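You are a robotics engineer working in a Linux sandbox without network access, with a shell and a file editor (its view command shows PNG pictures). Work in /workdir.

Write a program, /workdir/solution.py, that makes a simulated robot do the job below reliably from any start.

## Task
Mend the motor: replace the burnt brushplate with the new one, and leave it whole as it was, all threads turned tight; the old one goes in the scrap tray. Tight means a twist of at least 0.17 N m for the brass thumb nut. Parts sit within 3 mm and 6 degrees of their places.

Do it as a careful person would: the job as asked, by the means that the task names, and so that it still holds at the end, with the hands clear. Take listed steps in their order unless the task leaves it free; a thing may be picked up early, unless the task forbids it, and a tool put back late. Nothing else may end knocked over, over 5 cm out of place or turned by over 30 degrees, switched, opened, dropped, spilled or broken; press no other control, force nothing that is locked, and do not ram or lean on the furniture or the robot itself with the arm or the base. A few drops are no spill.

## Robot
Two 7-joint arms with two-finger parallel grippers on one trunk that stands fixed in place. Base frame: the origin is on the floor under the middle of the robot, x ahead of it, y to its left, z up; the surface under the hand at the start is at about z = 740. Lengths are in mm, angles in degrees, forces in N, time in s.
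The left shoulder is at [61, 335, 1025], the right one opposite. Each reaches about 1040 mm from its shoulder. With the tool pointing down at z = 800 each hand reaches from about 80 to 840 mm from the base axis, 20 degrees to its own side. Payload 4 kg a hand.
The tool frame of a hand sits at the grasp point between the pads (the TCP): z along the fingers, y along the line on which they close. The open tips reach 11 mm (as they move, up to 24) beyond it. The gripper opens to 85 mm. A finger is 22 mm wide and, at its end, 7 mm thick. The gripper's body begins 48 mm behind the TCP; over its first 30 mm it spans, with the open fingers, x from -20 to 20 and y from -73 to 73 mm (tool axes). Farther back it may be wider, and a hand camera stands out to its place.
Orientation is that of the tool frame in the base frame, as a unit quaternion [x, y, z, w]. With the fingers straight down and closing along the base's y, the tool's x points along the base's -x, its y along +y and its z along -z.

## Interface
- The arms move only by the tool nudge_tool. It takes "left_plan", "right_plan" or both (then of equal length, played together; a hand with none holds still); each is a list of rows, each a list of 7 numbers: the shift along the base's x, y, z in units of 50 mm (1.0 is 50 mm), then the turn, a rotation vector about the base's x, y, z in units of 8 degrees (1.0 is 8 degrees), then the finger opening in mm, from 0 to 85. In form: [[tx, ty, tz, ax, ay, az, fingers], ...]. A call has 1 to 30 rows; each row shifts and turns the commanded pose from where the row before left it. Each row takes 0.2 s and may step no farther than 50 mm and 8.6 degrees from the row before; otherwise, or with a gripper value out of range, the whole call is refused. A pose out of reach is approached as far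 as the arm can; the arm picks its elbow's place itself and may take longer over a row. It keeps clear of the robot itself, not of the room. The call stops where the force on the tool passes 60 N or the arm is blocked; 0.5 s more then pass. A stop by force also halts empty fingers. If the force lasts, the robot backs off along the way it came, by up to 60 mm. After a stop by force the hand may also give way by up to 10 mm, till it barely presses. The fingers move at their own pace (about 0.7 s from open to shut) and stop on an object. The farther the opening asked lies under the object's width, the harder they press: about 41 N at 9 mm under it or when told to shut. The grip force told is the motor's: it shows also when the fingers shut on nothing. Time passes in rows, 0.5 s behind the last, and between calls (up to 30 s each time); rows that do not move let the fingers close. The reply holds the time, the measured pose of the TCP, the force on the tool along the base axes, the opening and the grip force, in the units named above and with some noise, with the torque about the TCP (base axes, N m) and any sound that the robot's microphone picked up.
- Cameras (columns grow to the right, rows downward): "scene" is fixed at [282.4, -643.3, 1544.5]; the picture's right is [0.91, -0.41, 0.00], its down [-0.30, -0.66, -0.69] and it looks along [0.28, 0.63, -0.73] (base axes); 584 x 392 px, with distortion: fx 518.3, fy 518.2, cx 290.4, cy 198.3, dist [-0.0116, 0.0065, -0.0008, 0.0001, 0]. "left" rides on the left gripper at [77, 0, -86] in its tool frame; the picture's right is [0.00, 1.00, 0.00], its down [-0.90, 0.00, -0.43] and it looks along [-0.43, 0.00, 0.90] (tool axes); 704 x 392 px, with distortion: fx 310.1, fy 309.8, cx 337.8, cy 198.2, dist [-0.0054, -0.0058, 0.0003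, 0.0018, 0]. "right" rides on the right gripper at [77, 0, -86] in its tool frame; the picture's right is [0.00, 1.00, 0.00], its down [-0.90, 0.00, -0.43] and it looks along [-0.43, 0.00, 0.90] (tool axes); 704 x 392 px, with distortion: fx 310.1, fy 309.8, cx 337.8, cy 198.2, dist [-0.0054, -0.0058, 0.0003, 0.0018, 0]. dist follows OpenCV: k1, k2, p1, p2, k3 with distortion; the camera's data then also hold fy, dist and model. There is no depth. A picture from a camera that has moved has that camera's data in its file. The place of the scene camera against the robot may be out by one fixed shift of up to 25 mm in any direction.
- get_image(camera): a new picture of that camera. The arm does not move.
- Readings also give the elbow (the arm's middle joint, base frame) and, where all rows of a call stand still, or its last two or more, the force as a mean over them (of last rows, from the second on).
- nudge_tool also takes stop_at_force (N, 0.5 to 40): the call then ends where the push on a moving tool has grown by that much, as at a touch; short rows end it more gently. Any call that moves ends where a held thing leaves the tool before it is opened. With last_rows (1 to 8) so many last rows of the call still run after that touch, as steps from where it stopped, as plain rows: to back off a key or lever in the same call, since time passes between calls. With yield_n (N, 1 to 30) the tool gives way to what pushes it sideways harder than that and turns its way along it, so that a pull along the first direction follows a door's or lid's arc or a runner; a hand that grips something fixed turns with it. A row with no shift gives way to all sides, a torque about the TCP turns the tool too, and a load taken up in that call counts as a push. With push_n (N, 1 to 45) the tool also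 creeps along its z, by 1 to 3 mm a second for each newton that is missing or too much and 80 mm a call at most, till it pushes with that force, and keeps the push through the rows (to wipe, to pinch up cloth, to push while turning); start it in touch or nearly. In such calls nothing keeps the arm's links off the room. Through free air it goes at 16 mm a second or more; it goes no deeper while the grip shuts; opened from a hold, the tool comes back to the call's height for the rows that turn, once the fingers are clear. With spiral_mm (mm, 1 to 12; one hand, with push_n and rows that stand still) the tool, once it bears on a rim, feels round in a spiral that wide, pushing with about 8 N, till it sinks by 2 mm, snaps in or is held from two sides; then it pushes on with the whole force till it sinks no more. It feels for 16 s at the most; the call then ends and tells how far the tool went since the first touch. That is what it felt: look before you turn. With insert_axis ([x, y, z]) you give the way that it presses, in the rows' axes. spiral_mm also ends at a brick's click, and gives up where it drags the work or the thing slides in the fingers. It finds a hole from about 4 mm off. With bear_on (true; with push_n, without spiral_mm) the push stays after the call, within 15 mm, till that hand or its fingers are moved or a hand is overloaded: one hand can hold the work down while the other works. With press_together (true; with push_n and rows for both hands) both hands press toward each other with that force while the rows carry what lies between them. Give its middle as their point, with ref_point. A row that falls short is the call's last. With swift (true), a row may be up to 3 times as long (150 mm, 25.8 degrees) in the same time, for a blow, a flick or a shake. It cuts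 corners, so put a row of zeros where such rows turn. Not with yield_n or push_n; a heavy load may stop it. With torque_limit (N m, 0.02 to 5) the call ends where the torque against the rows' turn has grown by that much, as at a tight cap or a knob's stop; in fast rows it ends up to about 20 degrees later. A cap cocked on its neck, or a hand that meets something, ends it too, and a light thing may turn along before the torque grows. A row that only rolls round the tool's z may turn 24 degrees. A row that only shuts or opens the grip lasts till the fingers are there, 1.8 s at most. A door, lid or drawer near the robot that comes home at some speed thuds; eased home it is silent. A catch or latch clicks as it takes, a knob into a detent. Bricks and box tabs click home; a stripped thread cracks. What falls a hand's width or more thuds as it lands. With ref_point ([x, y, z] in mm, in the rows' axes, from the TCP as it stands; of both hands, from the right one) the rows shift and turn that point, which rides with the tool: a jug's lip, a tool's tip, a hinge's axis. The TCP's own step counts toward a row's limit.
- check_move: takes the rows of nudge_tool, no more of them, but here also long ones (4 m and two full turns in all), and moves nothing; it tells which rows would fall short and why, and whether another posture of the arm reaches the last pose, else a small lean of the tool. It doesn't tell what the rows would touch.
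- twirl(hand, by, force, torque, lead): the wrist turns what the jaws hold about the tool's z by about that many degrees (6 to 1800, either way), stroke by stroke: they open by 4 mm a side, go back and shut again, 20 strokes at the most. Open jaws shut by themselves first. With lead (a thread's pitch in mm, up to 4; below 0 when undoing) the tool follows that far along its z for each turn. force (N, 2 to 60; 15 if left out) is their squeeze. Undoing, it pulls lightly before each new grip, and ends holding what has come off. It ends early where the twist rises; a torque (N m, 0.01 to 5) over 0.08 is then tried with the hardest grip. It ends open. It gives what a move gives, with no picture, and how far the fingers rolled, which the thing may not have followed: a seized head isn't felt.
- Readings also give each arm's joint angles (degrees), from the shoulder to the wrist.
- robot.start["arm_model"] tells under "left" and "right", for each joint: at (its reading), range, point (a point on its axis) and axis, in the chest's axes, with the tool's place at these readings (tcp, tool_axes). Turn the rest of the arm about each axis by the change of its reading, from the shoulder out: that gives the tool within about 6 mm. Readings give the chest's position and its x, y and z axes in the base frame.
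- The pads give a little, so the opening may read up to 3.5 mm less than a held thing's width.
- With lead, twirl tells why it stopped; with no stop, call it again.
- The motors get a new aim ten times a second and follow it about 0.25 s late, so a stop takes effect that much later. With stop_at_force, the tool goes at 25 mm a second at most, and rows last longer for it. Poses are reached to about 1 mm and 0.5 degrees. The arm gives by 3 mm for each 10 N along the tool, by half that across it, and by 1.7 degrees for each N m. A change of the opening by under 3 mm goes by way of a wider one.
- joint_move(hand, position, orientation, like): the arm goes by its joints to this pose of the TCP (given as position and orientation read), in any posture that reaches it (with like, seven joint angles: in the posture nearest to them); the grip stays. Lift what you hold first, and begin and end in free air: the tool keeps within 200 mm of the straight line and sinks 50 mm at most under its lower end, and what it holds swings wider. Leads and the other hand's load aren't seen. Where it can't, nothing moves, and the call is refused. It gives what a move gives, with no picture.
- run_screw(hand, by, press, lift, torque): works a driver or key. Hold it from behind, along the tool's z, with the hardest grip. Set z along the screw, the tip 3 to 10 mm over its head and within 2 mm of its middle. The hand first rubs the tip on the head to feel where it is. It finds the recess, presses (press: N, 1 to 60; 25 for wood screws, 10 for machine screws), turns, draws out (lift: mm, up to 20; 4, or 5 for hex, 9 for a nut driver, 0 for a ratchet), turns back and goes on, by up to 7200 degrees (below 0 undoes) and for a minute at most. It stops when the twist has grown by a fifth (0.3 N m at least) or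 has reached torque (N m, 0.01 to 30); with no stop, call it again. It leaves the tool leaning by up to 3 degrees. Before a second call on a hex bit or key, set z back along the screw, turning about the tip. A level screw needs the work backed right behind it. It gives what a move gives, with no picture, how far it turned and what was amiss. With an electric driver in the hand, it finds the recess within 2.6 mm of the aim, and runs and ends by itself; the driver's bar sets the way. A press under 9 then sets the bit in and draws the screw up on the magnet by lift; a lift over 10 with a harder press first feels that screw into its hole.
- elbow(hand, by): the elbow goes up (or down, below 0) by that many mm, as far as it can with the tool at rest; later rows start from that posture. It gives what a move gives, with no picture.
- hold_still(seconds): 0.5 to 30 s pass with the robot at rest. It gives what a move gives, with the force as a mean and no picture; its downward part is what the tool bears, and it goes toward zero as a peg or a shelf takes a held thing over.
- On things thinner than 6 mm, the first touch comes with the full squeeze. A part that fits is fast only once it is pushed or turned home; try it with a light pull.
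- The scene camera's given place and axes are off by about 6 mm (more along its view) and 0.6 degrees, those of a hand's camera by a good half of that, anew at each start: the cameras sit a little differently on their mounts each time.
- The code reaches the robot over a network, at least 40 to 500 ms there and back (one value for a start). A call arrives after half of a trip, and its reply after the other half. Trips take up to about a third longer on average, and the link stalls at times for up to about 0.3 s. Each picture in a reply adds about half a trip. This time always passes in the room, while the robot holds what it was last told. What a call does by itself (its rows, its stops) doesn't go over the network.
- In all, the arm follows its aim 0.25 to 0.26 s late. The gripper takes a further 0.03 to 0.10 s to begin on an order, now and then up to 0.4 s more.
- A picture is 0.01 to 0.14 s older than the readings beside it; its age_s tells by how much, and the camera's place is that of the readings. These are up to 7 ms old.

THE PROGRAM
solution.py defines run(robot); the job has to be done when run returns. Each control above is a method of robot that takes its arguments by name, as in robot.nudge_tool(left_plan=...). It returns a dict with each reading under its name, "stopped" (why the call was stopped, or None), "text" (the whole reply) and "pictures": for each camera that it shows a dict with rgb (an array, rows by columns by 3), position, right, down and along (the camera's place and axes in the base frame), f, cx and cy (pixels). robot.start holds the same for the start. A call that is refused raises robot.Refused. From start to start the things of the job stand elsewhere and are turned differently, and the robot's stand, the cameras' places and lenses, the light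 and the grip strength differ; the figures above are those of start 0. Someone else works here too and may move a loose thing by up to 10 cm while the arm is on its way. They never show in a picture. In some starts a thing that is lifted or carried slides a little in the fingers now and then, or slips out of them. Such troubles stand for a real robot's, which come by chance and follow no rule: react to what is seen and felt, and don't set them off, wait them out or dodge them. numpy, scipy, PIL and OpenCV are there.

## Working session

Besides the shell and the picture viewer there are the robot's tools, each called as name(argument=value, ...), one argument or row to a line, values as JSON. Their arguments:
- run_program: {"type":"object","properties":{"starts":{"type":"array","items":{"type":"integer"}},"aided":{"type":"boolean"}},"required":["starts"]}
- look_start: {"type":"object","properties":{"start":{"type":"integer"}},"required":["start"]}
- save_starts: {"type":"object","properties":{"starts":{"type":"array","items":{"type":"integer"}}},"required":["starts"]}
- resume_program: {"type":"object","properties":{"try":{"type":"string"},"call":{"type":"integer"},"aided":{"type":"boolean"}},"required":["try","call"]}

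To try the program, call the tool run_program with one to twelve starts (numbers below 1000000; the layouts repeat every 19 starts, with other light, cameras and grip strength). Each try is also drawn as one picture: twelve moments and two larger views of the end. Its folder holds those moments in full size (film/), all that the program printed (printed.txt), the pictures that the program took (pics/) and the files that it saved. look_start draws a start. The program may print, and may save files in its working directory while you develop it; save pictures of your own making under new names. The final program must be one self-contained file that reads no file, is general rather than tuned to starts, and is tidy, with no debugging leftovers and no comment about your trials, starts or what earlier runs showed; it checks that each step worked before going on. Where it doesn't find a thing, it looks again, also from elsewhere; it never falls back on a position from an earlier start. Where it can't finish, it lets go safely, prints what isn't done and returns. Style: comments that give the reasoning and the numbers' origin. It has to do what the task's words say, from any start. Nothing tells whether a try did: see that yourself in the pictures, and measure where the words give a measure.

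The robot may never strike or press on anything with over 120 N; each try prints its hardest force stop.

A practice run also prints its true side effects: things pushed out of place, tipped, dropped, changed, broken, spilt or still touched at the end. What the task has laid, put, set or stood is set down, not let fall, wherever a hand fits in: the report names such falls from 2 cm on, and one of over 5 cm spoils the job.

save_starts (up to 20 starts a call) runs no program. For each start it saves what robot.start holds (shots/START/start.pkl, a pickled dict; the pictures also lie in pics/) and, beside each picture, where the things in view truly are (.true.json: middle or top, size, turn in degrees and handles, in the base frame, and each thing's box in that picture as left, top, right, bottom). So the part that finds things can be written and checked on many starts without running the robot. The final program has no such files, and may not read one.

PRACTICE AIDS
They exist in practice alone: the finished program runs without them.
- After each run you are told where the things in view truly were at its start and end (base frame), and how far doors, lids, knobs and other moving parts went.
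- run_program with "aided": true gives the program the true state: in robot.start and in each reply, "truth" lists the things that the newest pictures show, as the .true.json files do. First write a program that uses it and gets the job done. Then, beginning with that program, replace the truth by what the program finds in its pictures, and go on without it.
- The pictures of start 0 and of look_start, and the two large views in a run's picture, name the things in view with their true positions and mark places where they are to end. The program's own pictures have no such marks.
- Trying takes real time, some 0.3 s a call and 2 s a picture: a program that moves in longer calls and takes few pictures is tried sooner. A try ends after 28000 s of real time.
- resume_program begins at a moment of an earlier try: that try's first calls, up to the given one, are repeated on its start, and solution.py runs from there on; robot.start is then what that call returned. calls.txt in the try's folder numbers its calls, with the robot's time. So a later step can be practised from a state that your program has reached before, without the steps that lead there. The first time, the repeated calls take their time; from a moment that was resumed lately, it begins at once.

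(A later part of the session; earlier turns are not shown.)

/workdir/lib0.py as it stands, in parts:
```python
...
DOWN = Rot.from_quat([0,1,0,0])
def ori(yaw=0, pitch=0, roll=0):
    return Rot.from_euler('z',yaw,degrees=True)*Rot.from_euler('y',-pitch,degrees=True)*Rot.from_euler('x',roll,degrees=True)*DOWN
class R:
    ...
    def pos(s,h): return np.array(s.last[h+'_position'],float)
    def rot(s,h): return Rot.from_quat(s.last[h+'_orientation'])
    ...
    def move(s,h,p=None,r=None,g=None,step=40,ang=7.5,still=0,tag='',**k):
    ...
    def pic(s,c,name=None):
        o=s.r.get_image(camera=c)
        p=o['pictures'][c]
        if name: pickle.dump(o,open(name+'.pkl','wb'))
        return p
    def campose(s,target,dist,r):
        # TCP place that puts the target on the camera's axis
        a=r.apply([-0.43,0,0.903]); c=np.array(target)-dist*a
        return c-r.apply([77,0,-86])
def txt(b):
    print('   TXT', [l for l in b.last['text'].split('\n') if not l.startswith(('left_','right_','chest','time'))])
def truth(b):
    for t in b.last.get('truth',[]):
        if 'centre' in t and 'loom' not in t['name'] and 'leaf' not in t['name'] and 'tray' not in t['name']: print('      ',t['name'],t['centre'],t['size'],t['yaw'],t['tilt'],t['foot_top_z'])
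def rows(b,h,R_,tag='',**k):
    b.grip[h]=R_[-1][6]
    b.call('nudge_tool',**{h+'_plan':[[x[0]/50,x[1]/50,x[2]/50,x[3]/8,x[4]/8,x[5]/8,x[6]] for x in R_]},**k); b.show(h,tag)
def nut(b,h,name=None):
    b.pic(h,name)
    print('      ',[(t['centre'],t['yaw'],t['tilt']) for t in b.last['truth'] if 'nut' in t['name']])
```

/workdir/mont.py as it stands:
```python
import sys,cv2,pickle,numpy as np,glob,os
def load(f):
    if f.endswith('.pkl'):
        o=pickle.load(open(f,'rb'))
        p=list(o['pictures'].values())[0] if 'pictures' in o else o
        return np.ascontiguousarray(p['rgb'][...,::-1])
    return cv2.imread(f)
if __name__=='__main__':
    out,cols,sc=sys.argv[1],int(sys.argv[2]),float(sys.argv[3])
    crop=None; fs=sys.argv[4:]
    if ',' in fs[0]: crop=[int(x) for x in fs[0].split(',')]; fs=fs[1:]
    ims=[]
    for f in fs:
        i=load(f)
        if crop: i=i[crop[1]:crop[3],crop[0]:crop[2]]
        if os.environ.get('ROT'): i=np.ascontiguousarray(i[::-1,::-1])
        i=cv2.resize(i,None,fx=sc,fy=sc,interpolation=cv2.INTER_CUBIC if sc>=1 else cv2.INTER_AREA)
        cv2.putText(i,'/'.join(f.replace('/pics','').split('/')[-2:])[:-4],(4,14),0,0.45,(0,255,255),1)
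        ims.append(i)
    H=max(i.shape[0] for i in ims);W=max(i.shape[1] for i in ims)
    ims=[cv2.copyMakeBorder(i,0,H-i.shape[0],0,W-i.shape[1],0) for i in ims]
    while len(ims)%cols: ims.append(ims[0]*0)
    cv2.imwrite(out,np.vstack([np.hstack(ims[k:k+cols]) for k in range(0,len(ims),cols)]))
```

```bash
cd /workdir; D=$(ls -d runs/* | tail -1); echo $D; cat $D/printed.txt | cut -c1-260
```

```text
runs/005_start0
back t 269.2 right [634.2, -87.4, 884.4] [-171.5    0.2    0.7] F [-0.3, -0.1, 0.7] T [0.0, 0.01, 0.04] gap 37.9 0.1 stop None J7 10.8
shut t 271.4 right [634.4, -87.9, 884.6] [-171.6    0.2    0.7] F [-2.2, -1.8, 0.2] T [0.01, 0.01, -0.01] gap 24.1 41.1 stop None J7 10.7
pull t 273.5 right [634.5, -87.9, 884.6] [-171.6    0.3    0.8] F [-2.2, -1.4, -2.6] T [0.07, 0.01, -0.03] gap 24.1 40.8 stop None J7 10.6
pull more t 275.6 right [634.4, -87.9, 884.7] [-171.6    0.3    0.7] F [-0.5, -3.0, -11.2] T [0.06, 0.06, -0.01] gap 24.1 40.9 stop None J7 10.6
unpull t 277.7 right [634.4, -87.9, 884.7] [-171.5    0.4    0.7] F [-2.6, -3.4, -7.9] T [-0.01, 0.07, -0.02] gap 24.1 40.8 stop None J7 10.5
turn t 280.4 right [635.1, -87.7, 887.4] [-1.417e+02  1.000e-01  6.000e-01] F [-2.7, -1.3, -1.0] T [-0.09, 0.07, -0.01] gap 24.1 40.7 stop None J7 38.5
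pull t 282.5 right [635.3, -88.2, 888.0] [-1.417e+02  1.000e-01  7.000e-01] F [-0.7, 0.0, 0.0] T [-0.02, 0.02, 0.0] gap 24.1 41.0 stop None J7 38.4
pull more t 284.6 right [635.6, -87.4, 890.4] [-1.417e+02  1.000e-01  7.000e-01] F [0.0, 0.4, 0.0] T [0.01, -0.03, -0.02] gap 24.1 40.5 stop None J7 38.2
free?
       [([635.0, -12.0, 850.0], -90.0, 0), ([636.0, -87.0, 861.0], -70.0, 1)]
pull t 288.2 right [634.6, -86.9, 898.9] [-1.417e+02  1.000e-01  7.000e-01] F [0.5, -0.5, -0.1] T [-0.01, -0.02, 0.0] gap 24.1 40.8 stop None J7 37.8
       [([635.0, -12.0, 850.0], -90.0, 0), ([635.0, -86.0, 870.0], -70.0, 1)]
```

```bash
cd /workdir; grep -m1 -A0 "stopped in row 13" runs/003_start0/printed.txt | head -1 | cut -c1-900; tail -2 runs/005_start0/calls.txt; cat >> lib0.py <<'EOF'
Z=lambda g,n=3:[[0,0,0,0,0,0,g]]*n
def goto(b,h,p,yaw,g=None,tol=0.4,tag='goto',**k):
    y0=(b.rot(h)*DOWN.inv()).as_euler('zyx',degrees=True)[0]
    lo=-320 if h=='right' else -40
    y0=(y0-lo)%360+lo
    while abs(yaw-y0)>100:
        y0+=np.sign(yaw-y0)*96
        rows(b,h,[[0,0,0,0,0,np.sign(yaw-y0)*24,b.grip[h]]]*4)
    b.move(h,p,ori(yaw),g=g,tag=tag,**k)
    for i in range(3):
        if np.linalg.norm(b.pos(h)-p)<tol: break
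        b.move(h,p,ori(yaw),tag='  fix')
EOF
cat > body.py <<'EOF'
def run(robot):
    b=R(robot); h='right'; b.grip[h]=0
    b.move(h,[500,-100,900],ori(-141.7)); nut(b,h)
    b.move(h,[500,-100,790],ori(-141.7),still=2)
    b.move(h,[500,-100,770],ori(-141.7),step=1.5,stop_at_force=2.5,tag='down'); txt(b)
    rows(b,h,Z(38,2),'open')
    b.move(h,[500,-100,900]); nut(b,h)
    b.move(h,[635,-12,900],ori(-180))
    goto(b,h,[635,-12,900],-270)
    goto(b,h,[635,-12,876],-270)
    for i in range(10):
        if i: R_=[[0,0,-2.5,0,0,0,36]]+[[0,0,0,0,0,-24,36]]*12
        else: R_=[]
        rows(b,h,R_+Z(0,1)+[[0,0,1.25+24/360,0,0,24,0]]*2+[[0,0,24/360,0,0,24,0]]*10+Z(0,3),f'stroke{i}')
        if i in (0,3) or i>=6: nut(b,h)
        if b.last[h+'_wrist_force'][2]>-2.5:
            z=b.pos(h)[2]
            rows(b,h,[[0,0,1.5,0,0,0,0]]*2+Z(0),'pull more')
            if b.last[h+'_wrist_force'][2]>-2.5 and b.pos(h)[2]>z+1.5: print('free'); break
            rows(b,h,[[0,0,-2,0,0,0,0]],'unpull')
    b.move(h,b.pos(h)+[0,0,20],step=5)
    b.move(h,[500,-30,900],ori(0)); nut(b,h)
    b.move(h,[500,-30,790],ori(0),still=2)
    b.move(h,[500,-30,760],ori(0),step=1.5,stop_at_force=2.5,tag='down'); txt(b)
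    rows(b,h,Z(38,2),'open')
    b.move(h,[500,-30,900],g=50); nut(b,h)
    goto(b,h,[635,-50,900],0); b.pic(h,'cover0')
    goto(b,h,[635,-50,863],0)
    rows(b,h,Z(0,3),'shut'); b.pic(h,'cover1')
    for i in range(3):
        rows(b,h,[[0,0,2,0,0,0,0]]*5+Z(0),'lift',stop_at_force=15)
    b.pic(h,'cover2'); truth(b)
    b.move(h,[635,-50,920]); b.move(h,[430,-200,900]); b.move(h,[430,-200,800],still=2)
    b.move(h,[430,-200,760],ori(0),step=1.5,stop_at_force=3,tag='down'); txt(b)
    rows(b,h,Z(50,2),'open')
    b.move(h,[430,-200,900],g=85); b.pic(h,'cover3'); truth(b)
    for i,r in enumerate([ori(0,0),ori(0,35),ori(-90,0),ori(-60,40)]):
        b.move(h,b.campose([635,-50,815],170,r),r)
        b.pic(h,f'in{i}')
    truth(b)
    b.move(h,[635,-50,900],ori(0))
EOF
cat lib0.py body.py > solution.py
```

```text
touch 85 t 11.2 right [478.9, -150.8, 750.6] [ 0.  0. -0.] F [0.2, 1.0, 0.5] T [0.0, 0.02, -0.01] gap 85.4 0.2 stop stopped in row 13 (right hand): the force on the tool changed by as much as was asked; the commanded pose now lies on the row's line, as far along as the tool got J [3.7, 48.5, -30.0, 103.8, 37.5, 38.0, 124.3]
45 288.2 s nudge_tool
46 288.6 s get_image
```

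resume_program(
  try="005_start0",
  call=46,
  aided=true,
)

```text
start 0: the program ran to its end; ended at 471 s after 69 calls; force stops 0; side effects: none; picture: runs/006_start0/film.png
truly, at the start (base frame, mm): new brushplate middle [519.0, 130.0, 747.0], turned -38.0 degrees; motor end cover middle [635.0, -50.0, 831.0], turned -90.0 degrees; brass thumb nut middle [635.0, -12.0, 850.0], turned -90.0 degrees; brass thumb nut middle [635.0, -88.0, 850.0], turned -90.0 degrees; scrap tray top [656.0, -320.0, 744.0], turned -116.0 degrees
truly, at the end (base frame, mm): new brushplate middle [519.0, 130.0, 747.0], turned -38.0 degrees; motor end cover middle [635.0, -50.0, 831.0], turned -90.0 degrees; brass thumb nut middle [502.0, -30.0, 753.0], turned 37.0 degrees; brass thumb nut middle [501.0, -99.0, 753.0], turned -70.0 degrees; scrap tray top [656.0, -320.0, 744.0], turned -116.0 degrees; scrap tray middle [656.0, -320.0, 752.0], turned -116.0 degrees; motor leaflet middle [959.0, 1.0, 873.0], turned -95.0 degrees
 766.0]
 t 441.2 right [634.9, -51.8, 919.8] [0.  0.  0.5] F [0.9, 0.0, 0.1] T [0.0, 0.0, 0.02] gap 0.1 32.2 stop None J7 131.0
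 t 443.5 right [428.8, -199.5, 900.7] [ 0.  -0.3  0.5] F [-1.0, -0.6, -0.3] T [0.01, -0.02, 0.02] gap 0.1 33.0 stop None J7 112.4
 t 445.4 right [430.7, -198.7, 799.4] [0.  0.  0.5] F [0.1, -0.2, 0.8] T [-0.01, -0.03, -0.03] gap 0.1 33.1 stop None J7 104.1
down t 451.5 right [430.7, -199.1, 763.9] [ 0.   0.2 -0. ] F [-0.2, 0.4, 0.6] T [0.05, 0.0, 0.01] gap 0.1 32.8 stop stopped in row 26 (right hand): the force on the tool changed by as much as was asked; the commanded pose now lies on the row's line, as far along as the tool got J7 100.2
   TXT ["right joints allow a turn about the tool's z of: [360.0, -80.0]", "stopped in row 26 (right hand): the force on the tool changed by as much as was asked; the commanded pose now lies on the row's line, as far along as the tool got"]
open t 453.4 right [431.2, -199.2, 764.1] [ 0.   0.2 -0. ] F [1.0, -0.2, -0.4] T [0.01, 0.0, -0.02] gap 50.3 0.0 stop None J7 100.3
 t 455.1 right [429.6, -199.7, 900.8] [0.  0.  0.1] F [0.3, 0.1, 0.1] T [0.01, -0.02, 0.0] gap 85.2 0.0 stop None J7 113.0
       new brushplate [519.0, 130.0, 747.0] [87.0, 87.0, 15.0] -38.0 0 [740.0, 755.0]
       motor end cover [635.0, -50.0, 831.0] [101.0, 101.0, 39.0] -90.0 0 [812.0, 851.0]
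       brass thumb nut [502.0, -30.0, 753.0] [25.0, 25.0, 26.0] 37.0 0 [740.0, 766.0]
       brass thumb nut [501.0, -99.0, 753.0] [25.0, 25.0, 26.0] -70.0 0 [740.0, 766.0]
 t 458.2 right [639.7, -50.7, 880.4] [ 0.   0.  -0.1] F [0.4, 1.2, 0.8] T [0.01, 0.06, 0.01] gap 85.2 0.0 stop None J7 130.3
 t 460.8 right [599.1, -50.1, 872.9] [ -0.5 -35.2  -0.4] F [-0.1, -0.3, 0.3] T [0.03, 0.0, 0.0] gap 85.2 0.0 stop None J7 76.2
 t 464.9 right [636.2, -52.7, 883.1] [-89.7  -0.2  -0.1] F [-0.1, 0.2, 0.3] T [0.01, 0.02, 0.0] gap 85.2 0.1 stop None J7 46.7
 t 467.7 right [614.5, -14.8, 868.4] [-66.1 -18.7 -36. ] F [0.0, 0.3, 0.4] T [-0.01, 0.01, -0.01] gap 85.2 0.0 stop None J7 56.4
       new brushplate [519.0, 130.0, 747.0] [87.0, 87.0, 15.0] -38.0 0 [740.0, 755.0]
       motor end cover [635.0, -50.0, 831.0] [101.0, 101.0, 39.0] -90.0 0 [812.0, 851.0]
       brass thumb nut [502.0, -30.0, 753.0] [25.0, 25.0, 26.0] 37.0 0 [740.0, 766.0]
       brass thumb nut [501.0, -99.0, 753.0] [25.0, 25.0, 26.0] -70.0 0 [740.0, 766.0]
 t 471.2 right [634.4, -50.8, 901.1] [-0.   0.5  0.2] F [-0.4, 0.2, -0.4] T [0.0, -0.04, 0.02] gap 85.2 0.1 stop None J7 133.1
```

```bash
cd /workdir; D=$(ls -d runs/* | tail -1); echo $D; cat $D/printed.txt | cut -c1-330 | head -70
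```

```text
runs/006_start0
 t 290.5 right [499.4, -101.9, 901.0] [-1.418e+02  1.000e-01  1.000e-01] F [0.0, 0.7, -0.5] T [0.01, 0.01, 0.04] gap 24.3 40.3 stop None J7 42.0
       [([635.0, -12.0, 850.0], -90.0, 0), ([500.0, -101.0, 872.0], -70.0, 2)]
 t 293.0 right [498.1, -100.3, 789.3] [-141.4   -0.    -0.4] F [-0.2, 0.4, 0.0] T [0.01, 0.01, 0.01] gap 24.3 41.1 stop None J7 48.3
down t 295.3 right [500.7, -98.7, 781.9] [-141.6   -0.2   -0.2] F [-0.1, 0.4, 0.2] T [-0.01, 0.02, 0.02] gap 24.3 41.0 stop stopped in row 7 (right hand): the force on the tool changed by as much as was asked; the commanded pose now lies on the row's line, as far along as the tool got J7 48.4
   TXT ["right joints allow a turn about the tool's z of: [240.0, -210.0]", "stopped in row 7 (right hand): the force on the tool changed by as much as was asked; the commanded pose now lies on the row's line, as far along as the tool got"]
open t 296.8 right [500.6, -98.7, 781.9] [-1.416e+02 -0.000e+00 -1.000e-01] F [0.4, 0.3, -0.3] T [-0.01, 0.01, -0.02] gap 38.2 0.1 stop None J7 48.4
 t 298.4 right [500.1, -98.8, 901.3] [-1.416e+02 -1.000e-01 -1.000e-01] F [-0.1, -0.5, -0.2] T [0.0, 0.01, 0.01] gap 38.2 0.1 stop None J7 41.2
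       [([635.0, -12.0, 850.0], -90.0, 0), ([501.0, -99.0, 753.0], -70.0, 0)]
 t 301.5 right [636.7, -12.4, 897.3] [-180.     0.3   -0. ] F [0.0, 0.0, -0.2] T [0.03, -0.01, -0.04] gap 38.2 0.0 stop None J7 -9.5
goto t 305.1 right [634.2, -12.8, 901.4] [89.9  0.  -0.3] F [-0.5, 0.1, 0.1] T [0.02, 0.04, -0.05] gap 38.2 0.0 stop None J7 -96.7
  fix t 306.2 right [634.7, -11.2, 899.7] [90.  -0.2  0.2] F [-0.7, -0.5, -0.6] T [0.01, -0.03, -0.02] gap 38.2 0.1 stop None J7 -96.4
  fix t 307.3 right [634.5, -12.2, 901.0] [90.  -0.2  0.2] F [1.0, 0.7, 0.8] T [-0.01, 0.01, 0.01] gap 38.2 0.0 stop None J7 -96.2
  fix t 308.4 right [636.0, -11.8, 899.2] [90.   0.  -0.3] F [0.8, 0.5, -0.3] T [0.0, -0.02, -0.02] gap 38.2 0.0 stop None J7 -96.9
goto t 309.6 right [633.8, -11.6, 877.1] [90.   0.3 -0. ] F [-0.6, -0.4, -0.8] T [0.0, 0.01, -0.01] gap 38.2 0.1 stop None J7 -95.8
  fix t 310.7 right [635.8, -12.3, 876.2] [90.  -0.2  0.2] F [-0.2, 0.2, -0.3] T [0.02, 0.01, 0.04] gap 38.2 0.2 stop None J7 -95.2
  fix t 311.9 right [634.4, -11.3, 875.5] [90.   0.  -0.2] F [0.2, 0.5, 0.7] T [-0.05, 0.06, 0.01] gap 38.2 0.1 stop None J7 -95.6
  fix t 313.3 right [635.4, -13.2, 876.1] [90.  -0.2  0.2] F [-0.1, -0.5, 1.0] T [0.0, -0.03, 0.0] gap 38.2 0.0 stop None J7 -94.7
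stroke0 t 319.7 right [633.7, -12.3, 876.9] [18.4  0.3  0.2] F [-8.2, 0.3, -3.3] T [-0.08, 0.08, -0.01] gap 25.1 40.4 stop None J7 146.3
       [([635.0, -12.0, 851.0], -162.0, 0), ([501.0, -99.0, 753.0], -70.0, 0)]
stroke1 t 331.8 right [633.9, -12.2, 877.1] [18.5  0.1  0.2] F [-5.8, -0.1, -3.5] T [-0.01, -0.01, 0.02] gap 24.5 40.5 stop None J7 147.6
stroke2 t 343.5 right [634.3, -12.0, 877.8] [18.6  0.4  0.1] F [-6.3, 1.2, -3.6] T [-0.04, 0.02, 0.0] gap 24.8 40.3 stop None J7 146.0
stroke3 t 354.9 right [633.7, -12.3, 879.8] [18.5  0.5 -0.1] F [-4.2, 0.4, -3.0] T [-0.07, 0.08, 0.0] gap 24.8 41.3 stop None J7 145.8
       [([635.0, -12.0, 853.0], -17.0, 0), ([501.0, -99.0, 753.0], -70.0, 0)]
stroke4 t 367.2 right [634.2, -12.1, 880.1] [18.5  0.2 -0. ] F [-4.9, 4.0, -4.7] T [-0.03, 0.06, 0.0] gap 24.4 40.2 stop None J7 147.3
stroke5 t 378.8 right [633.5, -12.3, 881.6] [18.6  0.2  0.1] F [-4.2, 0.5, -2.2] T [0.01, 0.03, -0.03] gap 25.1 40.5 stop None J7 147.5
pull more t 380.7 right [633.5, -12.3, 881.6] [18.6  0.2  0.1] F [-1.6, 3.1, -6.5] T [0.04, 0.02, 0.0] gap 25.1 40.2 stop None J7 147.5
unpull t 381.8 right [633.5, -12.3, 881.6] [18.6  0.2  0.1] F [-2.3, 2.5, -4.5] T [-0.06, 0.04, 0.0] gap 25.1 40.5 stop None J7 147.6
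stroke6 t 393.4 right [633.9, -12.3, 883.6] [18.5  0.4  0.1] F [-4.7, -0.2, -4.1] T [-0.02, 0.08, -0.02] gap 24.5 40.2 stop None J7 146.4
       [([635.0, -12.0, 856.0], 127.0, 0), ([501.0, -99.0, 753.0], -70.0, 0)]
stroke7 t 405.8 right [635.1, -13.0, 888.1] [18.1 -0.2  0.3] F [-2.0, 2.0, 1.1] T [0.06, 0.1, 0.0] gap 24.8 40.8 stop None J7 146.5
       [([636.0, -13.0, 860.0], 55.0, 0), ([501.0, -99.0, 753.0], -70.0, 0)]
pull more t 408.2 right [635.9, -13.6, 890.4] [17.8 -0.2  0. ] F [0.3, 1.0, -1.0] T [0.0, 0.01, 0.02] gap 24.8 40.4 stop None J7 146.5
free
 t 409.9 right [635.4, -13.0, 911.3] [17.8 -0.2  0.1] F [0.4, 0.3, -0.2] T [0.0, -0.02, 0.0] gap 24.8 40.3 stop None J7 147.6
 t 411.8 right [500.5, -30.8, 902.6] [0.2 0.2 0.1] F [-0.6, 0.3, -0.6] T [-0.02, 0.05, -0.03] gap 24.8 40.6 stop None J7 109.4
       [([502.0, -31.0, 874.0], 37.0, 0), ([501.0, -99.0, 753.0], -70.0, 0)]
 t 414.2 right [499.1, -29.0, 786.1] [-0.2 -0.1 -0.3] F [0.3, 0.0, -0.3] T [0.04, 0.02, 0.03] gap 24.8 40.6 stop None J7 102.6
down t 416.2 right [500.1, -29.8, 780.9] [-0.2 -0.1 -0.3] F [0.1, 0.1, 0.0] T [-0.04, -0.02, 0.01] gap 24.8 41.1 stop stopped in row 6 (right hand): the force on the tool changed by as much as was asked; the commanded pose now lies on the row's line, as far along as the tool got J7 102.5
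   TXT ["right joints allow a turn about the tool's z of: [360.0, -80.0]", "stopped in row 6 (right hand): the force on the tool changed by as much as was asked; the commanded pose now lies on the row's line, as far along as the tool got"]
open t 417.7 right [500.1, -29.8, 780.9] [-0.2 -0.1 -0.5] F [0.5, 0.1, -0.4] T [0.01, 0.0, 0.0] gap 38.9 0.1 stop None J7 102.5
 t 420.0 right [501.3, -29.5, 900.2] [-0.2 -0.1 -0.1] F [-0.2, -0.7, 0.0] T [-0.02, 0.0, 0.03] gap 49.6 0.1 stop None J7 108.5
       [([502.0, -30.0, 753.0], 37.0, 0), ([501.0, -99.0, 753.0], -70.0, 0)]
goto t 423.0 right [634.0, -51.4, 902.8] [ 0.3 -0.  -0.1] F [0.0, -0.7, -0.6] T [-0.05, 0.02, -0.04] gap 49.6 0.0 stop None J7 130.0
  fix t 424.1 right [634.9, -49.2, 898.9] [-0.2  0.  -0.1] F [-0.3, 0.0, -0.4] T [-0.01, 0.03, -0.02] gap 49.6 0.1 stop None J7 129.4
  fix t 426.0 right [634.2, -50.0, 898.8] [ 0.3 -0.2  0.3] F [-0.5, -0.4, -0.3] T [-0.03, -0.01, 0.0] gap 49.6 0.0 stop None J7 129.6
  fix t 427.1 right [635.5, -49.3, 899.8] [-0.2  0.5  0.1] F [0.0, -1.2, 0.5] T [0.01, -0.03, 0.02] gap 49.6 0.0 stop None J7 130.1
goto t 428.8 right [635.7, -50.7, 864.7] [-0.2  0.  -0.2] F [-0.3, 0.4, -0.3] T [-0.08, -0.03, 0.0] gap 49.6 0.0 stop None J7 128.3
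  fix t 429.9 right [635.3, -50.7, 862.9] [ 0.2 -0.1 -0.2] F [1.6, -0.8, 2.2] T [-0.06, 0.0, 0.04] gap 49.6 0.8 stop None J7 128.5
  fix t 430.9 right [634.9, -49.9, 862.7] [-0.1 -0.3 -0. ] F [0.8, -0.2, 3.4] T [-0.07, -0.05, 0.05] gap 50.0 1.5 stop None J7 127.8
shut t 432.8 right [633.8, -49.4, 860.7] [-0.   0.1  0.3] F [-1.9, 0.0, -0.1] T [-0.07, 0.04, 0.0] gap 35.8 41.0 stop None J7 128.0
lift t 435.9 right [634.1, -49.1, 870.7] [0.  0.  0.5] F [0.8, 0.1, -1.2] T [-0.01, 0.03, -0.01] gap 35.8 41.1 stop None J7 128.4
lift t 438.4 right [634.0, -48.8, 881.6] [0.  0.  0.5] F [0.3, 0.1, 0.2] T [0.02, -0.01, -0.04] gap 0.1 32.9 stop None J7 128.9
lift t 439.4 right [634.0, -48.8, 881.5] [0.  0.  0.5] F [0.4, 0.2, -0.3] T [0.05, 0.0, -0.03] gap 0.1 33.2 stop stopped in row 1 (right hand): the held thing left the tool; the commanded pose is now the measured one J7 128.9
       new brushplate [519.0, 130.0, 747.0] [87.0, 87.0, 15.0] -38.0 0 [740.0, 755.0]
       motor end cover [635.0, -50.0, 831.0] [101.0, 101.0, 39.0] -90.0 0 [812.0, 851.0]
       brass thumb nut [502.0, -30.0, 753.0] [25.0, 25.0, 26.0] 37.0 0 [740.0, 766.0]
       brass thumb nut [501.0, -99.0, 753.0] [25.0, 25.0, 26.0] -70.0 0 [740.0, 766.0]
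 t 441.2 right [634.9, -51.8, 919.8] [0.  0.  0.5] F [0.9, 0.0, 0.1] T [0.0, 0.0, 0.02] gap 0.1 32.2 stop None J7 131.0
 t 443.5 right [428.8, -199.5, 900.7] [ 0.  -0.3  0.5] F [-1.0, -0.6, -0.3] T [0.01, -0.02, 0.02] gap 0.1 33.0 stop None J7 112.4
 t 445.4 right [430.7, -198.7, 799.4] [0.  0.  0.5] F [0.1, -0.2, 0.8] T [-0.01, -0.03, -0.03] gap 0.1 33.1 stop None J7 104.1
down t 451.5 right [430.7, -199.1, 763.9] [ 0.   0.2 -0. ] F [-0.2, 0.4, 0.6] T [0.05, 0.0, 0.01] gap 0.1 32.8 stop stopped in row 26 (right hand): the force on the tool changed by as much as was asked; the commanded pose now lies on the row's line, as far along as the tool got J7 100.2
   TXT ["right joints allow a turn about the tool's z of: [360.0, -80.0]", "stopped in row 26 (right hand): the force on the tool changed by as much as was asked; the commanded pose now lies on the row's line, as far along as the tool got"]
open t 453.4 right [431.2, -199.2, 764.1] [ 0.   0.2 -0. ] F [1.0, -0.2, -0.4] T [0.01, 0.0, -0.02] gap 50.3 0.0 stop None J7 100.3
 t 455.1 right [429.6, -199.7, 900.8] [0.  0.  0.1] F [0.3, 0.1, 0.1] T [0.01, -0.02, 0.0] gap 85.2 0.0 stop None J7 113.0
       new brushplate [519.0, 130.0, 747.0] [87.0, 87.0, 15.0] -38.0 0 [740.0, 755.0]
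       motor end cover [635.0, -50.0, 831.0] [101.0, 101.0, 39.0] -90.0 0 [812.0, 851.0]
       brass thumb nut [502.0, -30.0, 753.0] [25.0, 25.0, 26.0] 37.0 0 [740.0, 766.0]
       brass thumb nut [501.0, -99.0, 753.0] [25.0, 25.0, 26.0] -70.0 0 [740.0, 766.0]
 t 458.2 right [639.7, -50.7, 880.4] [ 0.   0.  -0.1] F [0.4, 1.2, 0.8] T [0.01, 0.06, 0.01] gap 85.2 0.0 stop None J7 130.3
 t 460.8 right [599.1, -50.1, 872.9] [ -0.5 -35.2  -0.4] F [-0.1, -0.3, 0.3] T [0.03, 0.0, 0.0] gap 85.2 0.0 stop None J7 76.2
```

```bash
cd /workdir; D=runs/006_start0; python3 mont.py v/a.png 3 1.5 150,40,530,352 $D/cover[012].pkl $D/in[013].pkl; grep -n "" $D/calls.txt | sed -n '85,106p' | tr '\n' ';'
```

```text
85:85 420.4 s get_image;86:86 423.0 s nudge_tool;87:87 424.1 s nudge_tool;88:88 426.0 s nudge_tool;89:89 427.1 s nudge_tool;90:90 427.4 s get_image;91:91 428.8 s nudge_tool;92:92 429.9 s nudge_tool;93:93 430.9 s nudge_tool;94:94 432.8 s nudge_tool;95:95 433.2 s get_image;96:96 435.9 s nudge_tool;97:97 438.4 s nudge_tool;98:98 439.4 s nudge_tool;99:99 439.8 s get_image;100:100 441.2 s nudge_tool;101:101 443.5 s nudge_tool;102:102 445.4 s nudge_tool;103:103 451.5 s nudge_tool;104:104 453.4 s nudge_tool;105:105 455.1 s nudge_tool;106:106 455.5 s get_image;
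```

View /workdir/v/a.png

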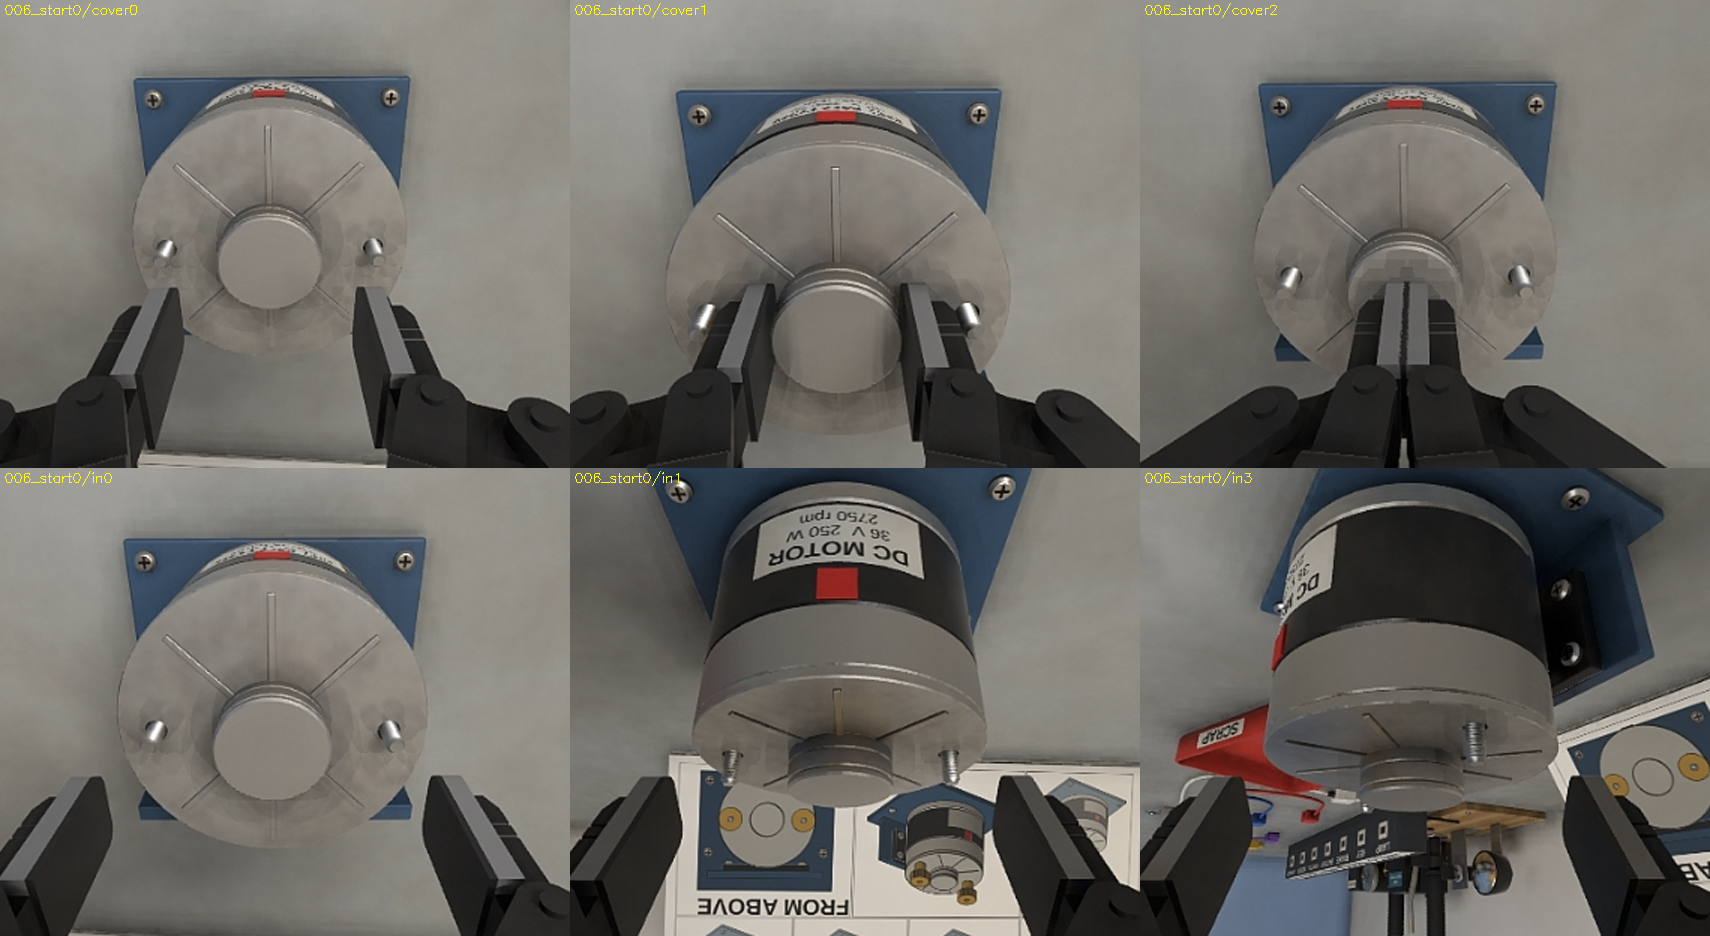

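```bash
cd /workdir; cat > body.py <<'EOF'
def run(robot):
    b=R(robot); h='right'; b.grip[h]=50
    b.move(h,[635,-50,900],ori(-90))
    b.move(h,[635,-50,862],ori(-90),step=5,still=1)
    rows(b,h,Z(0,2),'shut')
    for i in range(4):
        rows(b,h,[[0,0,1.5,0,0,0,0]]*5+Z(0),'lift',stop_at_force=15)
        if i<3: b.pic(h,f'cover{i}'); print([ (t['centre'],t['yaw'],t['tilt']) for t in b.last['truth'] if 'cover' in t['name']])
    if b.last[h+'_finger_gap']<20: return
    b.move(h,[635,-50,920]); b.move(h,[430,-200,900]); b.move(h,[430,-200,800],still=2)
    b.move(h,[430,-200,760],ori(-90),step=1.5,stop_at_force=3,tag='down')
    rows(b,h,Z(50,2),'open')
    b.move(h,[430,-200,900],g=85); b.pic(h,'cover3'); truth(b)
    for i,r in enumerate([ori(-90,0),ori(0,0),ori(0,35),ori(-60,40)]):
        b.move(h,b.campose([635,-50,815],170,r),r)
        b.pic(h,f'in{i}')
    truth(b)
    b.move(h,[635,-50,900],ori(0))
EOF
cat lib0.py body.py > solution.py
```

```text
(no output)
```

resume_program(
  try="006_start0",
  call=90,
  aided=true,
)

```text
start 0: the program ran to its end; ended at 474 s after 26 calls; force stops 0; side effects: none; picture: runs/007_start0/film.png
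truly, at the start (base frame, mm): new brushplate middle [519.0, 130.0, 747.0], turned -38.0 degrees; motor end cover middle [635.0, -50.0, 831.0], turned -90.0 degrees; brass thumb nut middle [635.0, -12.0, 850.0], turned -90.0 degrees; brass thumb nut middle [635.0, -88.0, 850.0], turned -90.0 degrees; scrap tray top [656.0, -320.0, 744.0], turned -116.0 degrees
truly, at the end (base frame, mm): new brushplate middle [519.0, 130.0, 747.0], turned -38.0 degrees; insulating disc middle [635.0, -50.0, 835.0], turned -90.0 degrees; motor end cover middle [435.0, -202.0, 759.0], turned -90.0 degrees; brass thumb nut middle [485.0, -19.0, 751.0], turned 48.0 degrees; brass thumb nut middle [501.0, -99.0, 753.0], turned -70.0 degrees; burnt brushplate middle [635.0, -50.0, 822.0], turned -90.0 degrees; scrap tray top [656.0, -320.0, 744.0], turned -116.0 degrees; scrap tray middle [656.0, -320.0, 752.0], turned -116.0 degrees; motor leaflet middle [959.0, 1.0, 873.0], turned -95.0 degrees
2  -0.2] F [0.6, 0.7, -2.2] T [0.02, 0.0, -0.01] gap 36.0 41.1 stop None J7 44.8
 t 448.9 right [431.6, -198.6, 901.3] [-90.    0.2  -0.2] F [-0.6, 0.5, -0.9] T [0.02, -0.01, 0.0] gap 36.0 40.5 stop None J7 32.7
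 t 451.5 right [429.9, -199.9, 798.6] [-90.    0.1  -0.2] F [-0.2, 0.1, -2.1] T [0.02, -0.01, 0.02] gap 36.0 40.3 stop None J7 22.3
down t 454.0 right [429.9, -200.3, 790.5] [-90.    0.2  -0.2] F [1.2, -0.1, -2.0] T [0.01, -0.01, 0.02] gap 36.0 40.8 stop stopped in row 8 (right hand): the force on the tool changed by as much as was asked; the commanded pose now lies on the row's line, as far along as the tool got J7 21.5
open t 455.7 right [430.3, -200.4, 790.3] [-90.    0.1  -0.2] F [0.8, 0.3, 0.0] T [0.0, 0.01, 0.02] gap 50.8 0.1 stop None J7 21.5
 t 457.2 right [429.1, -198.6, 900.5] [-90.   -0.1  -0.2] F [-0.3, -0.2, -0.6] T [0.05, 0.0, -0.03] gap 85.2 0.0 stop None J7 32.2
       new brushplate [519.0, 130.0, 747.0] [87.0, 87.0, 15.0] -38.0 0 [740.0, 755.0]
       insulating disc [635.0, -50.0, 835.0] [62.0, 62.0, 10.0] -90.0 0 [830.0, 840.0]
       motor end cover [435.0, -202.0, 759.0] [101.0, 101.0, 39.0] -90.0 0 [740.0, 779.0]
       brass thumb nut [485.0, -19.0, 751.0] [25.0, 25.0, 26.0] 48.0 70 [732.0, 769.0]
       brass thumb nut [501.0, -99.0, 753.0] [25.0, 25.0, 26.0] -70.0 0 [740.0, 766.0]
 t 460.2 right [636.1, -54.6, 878.9] [-90.    0.4  -0.2] F [0.6, 0.1, -0.4] T [0.0, 0.01, 0.0] gap 85.2 0.1 stop None J7 43.7
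 t 464.3 right [637.1, -49.5, 884.2] [-0.1  0.3  0.2] F [-0.4, -0.1, -0.9] T [0.02, 0.01, 0.02] gap 85.2 0.1 stop None J7 129.6
 t 467.0 right [600.9, -49.8, 874.4] [  0.2 -34.9  -0. ] F [-0.2, 0.6, 0.0] T [-0.04, -0.02, 0.03] gap 85.2 0.1 stop None J7 77.5
 t 470.4 right [613.3, -14.7, 867.8] [-66.1 -18.7 -36. ] F [0.0, 0.0, 0.0] T [0.04, -0.01, -0.01] gap 85.2 0.0 stop None J7 55.1
       new brushplate [519.0, 130.0, 747.0] [87.0, 87.0, 15.0] -38.0 0 [740.0, 755.0]
       insulating disc [635.0, -50.0, 835.0] [62.0, 62.0, 10.0] -90.0 0 [830.0, 840.0]
       motor end cover [435.0, -202.0, 759.0] [101.0, 101.0, 39.0] -90.0 0 [740.0, 779.0]
       brass thumb nut [485.0, -19.0, 751.0] [25.0, 25.0, 26.0] 48.0 70 [732.0, 769.0]
       brass thumb nut [501.0, -99.0, 753.0] [25.0, 25.0, 26.0] -70.0 0 [740.0, 766.0]
       burnt brushplate [635.0, -50.0, 822.0] [87.0, 87.0, 15.0] -90.0 0 [815.0, 830.0]
 t 473.9 right [635.5, -50.5, 900.1] [ 0.2 -0.1  0.1] F [-0.7, -0.6, 0.4] T [0.0, 0.06, 0.02] gap 85.2 0.1 stop None J7 131.5
```

```bash
cd /workdir; D=$(ls -d runs/* | tail -1); echo $D; cat $D/printed.txt | cut -c1-200 | head -14; python3 mont.py v/a.png 3 1.6 150,40,530,352 $D/cover[23].pkl $D/in[0123].pkl
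```

```text
runs/007_start0
 t 428.8 right [635.7, -51.7, 899.4] [-90.1  -0.2   0.5] F [-0.1, 0.8, 0.2] T [0.0, 0.0, 0.04] gap 49.9 0.1 stop None J7 43.4
 t 431.5 right [635.1, -49.0, 861.7] [-90.    0.1   0.1] F [-0.2, 0.0, 0.3] T [-0.02, -0.02, 0.0] gap 49.9 0.1 stop None J7 42.2
shut t 433.0 right [635.0, -48.3, 862.2] [-89.8   0.2  -0.2] F [-0.7, 0.0, 2.5] T [-0.03, -0.05, 0.03] gap 36.0 41.1 stop None J7 42.3
lift t 435.5 right [635.2, -49.3, 868.7] [-90.    0.2  -0.2] F [0.6, -1.1, -1.3] T [0.01, 0.04, -0.01] gap 36.0 40.9 stop None J7 42.6
[([635.0, -51.0, 838.0], -90.0, 0)]
lift t 438.6 right [635.2, -48.6, 876.2] [-90.    0.2  -0.2] F [0.4, 0.0, -2.4] T [-0.02, 0.01, -0.02] gap 36.0 40.7 stop None J7 42.9
[([635.0, -50.0, 846.0], -90.0, 0)]
lift t 441.7 right [634.4, -48.9, 884.3] [-90.    0.1  -0.2] F [0.6, 0.1, -1.5] T [0.0, 0.02, 0.0] gap 36.0 40.8 stop None J7 43.1
[([635.0, -50.0, 854.0], -90.0, 0)]
lift t 444.7 right [634.4, -49.0, 891.7] [-90.    0.2  -0.2] F [0.4, 0.5, -2.4] T [-0.03, -0.02, -0.02] gap 36.0 40.5 stop None J7 43.5
 t 445.8 right [634.2, -51.3, 919.9] [-90.    0.2  -0.2] F [0.6, 0.7, -2.2] T [0.02, 0.0, -0.01] gap 36.0 41.1 stop None J7 44.8
 t 448.9 right [431.6, -198.6, 901.3] [-90.    0.2  -0.2] F [-0.6, 0.5, -0.9] T [0.02, -0.01, 0.0] gap 36.0 40.5 stop None J7 32.7
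 t 451.5 right [429.9, -199.9, 798.6] [-90.    0.1  -0.2] F [-0.2, 0.1, -2.1] T [0.02, -0.01, 0.02] gap 36.0 40.3 stop None J7 22.3
down t 454.0 right [429.9, -200.3, 790.5] [-90.    0.2  -0.2] F [1.2, -0.1, -2.0] T [0.01, -0.01, 0.02] gap 36.0 40.8 stop stopped in row 8 (right hand): the force on the tool changed by as much as wa
```

View /workdir/v/a.png

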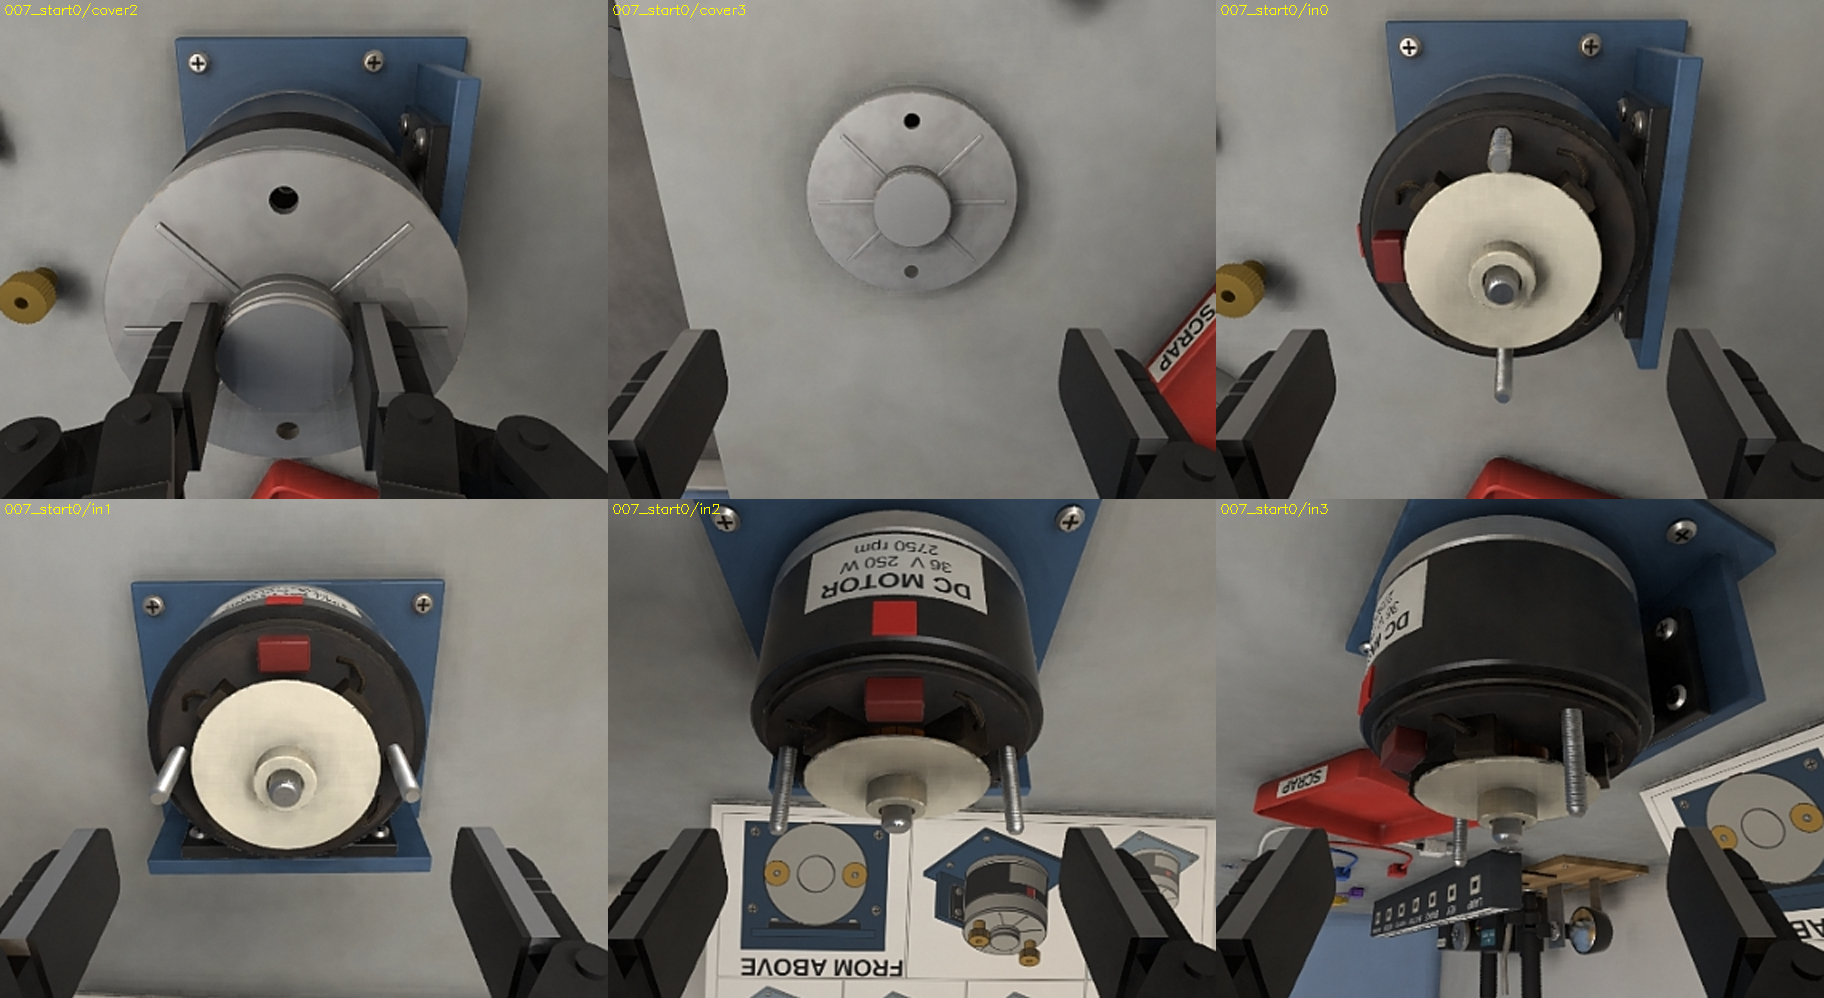

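```bash
cd /workdir; D=runs/007_start0; python3 - <<'EOF'
import pickle
for n in ['cover0','cover1','cover2','cover3','in0']:
    o=pickle.load(open(f'runs/007_start0/{n}.pkl','rb'))
    print(n,o['time'],o['right_position'],[(t['name'][:7],t['centre'],t['tilt']) for t in o['truth'] if 'nut' in t['name'] or 'cover' in t['name']])
EOF
python3 mont.py v/a.png 2 1.2 $D/cover[03].pkl; ls $D/film
```

```text
00_288s.png
01_304s.png
02_330s.png
03_330s.png
04_353s.png
05_377s.png
06_404s.png
07_425s.png
08_449s.png
09_449s.png
10_474s.png
11_474s.pngTraceback (most recent call last):
  File "<stdin>", line 4, in <module>
KeyError: 'time'
```

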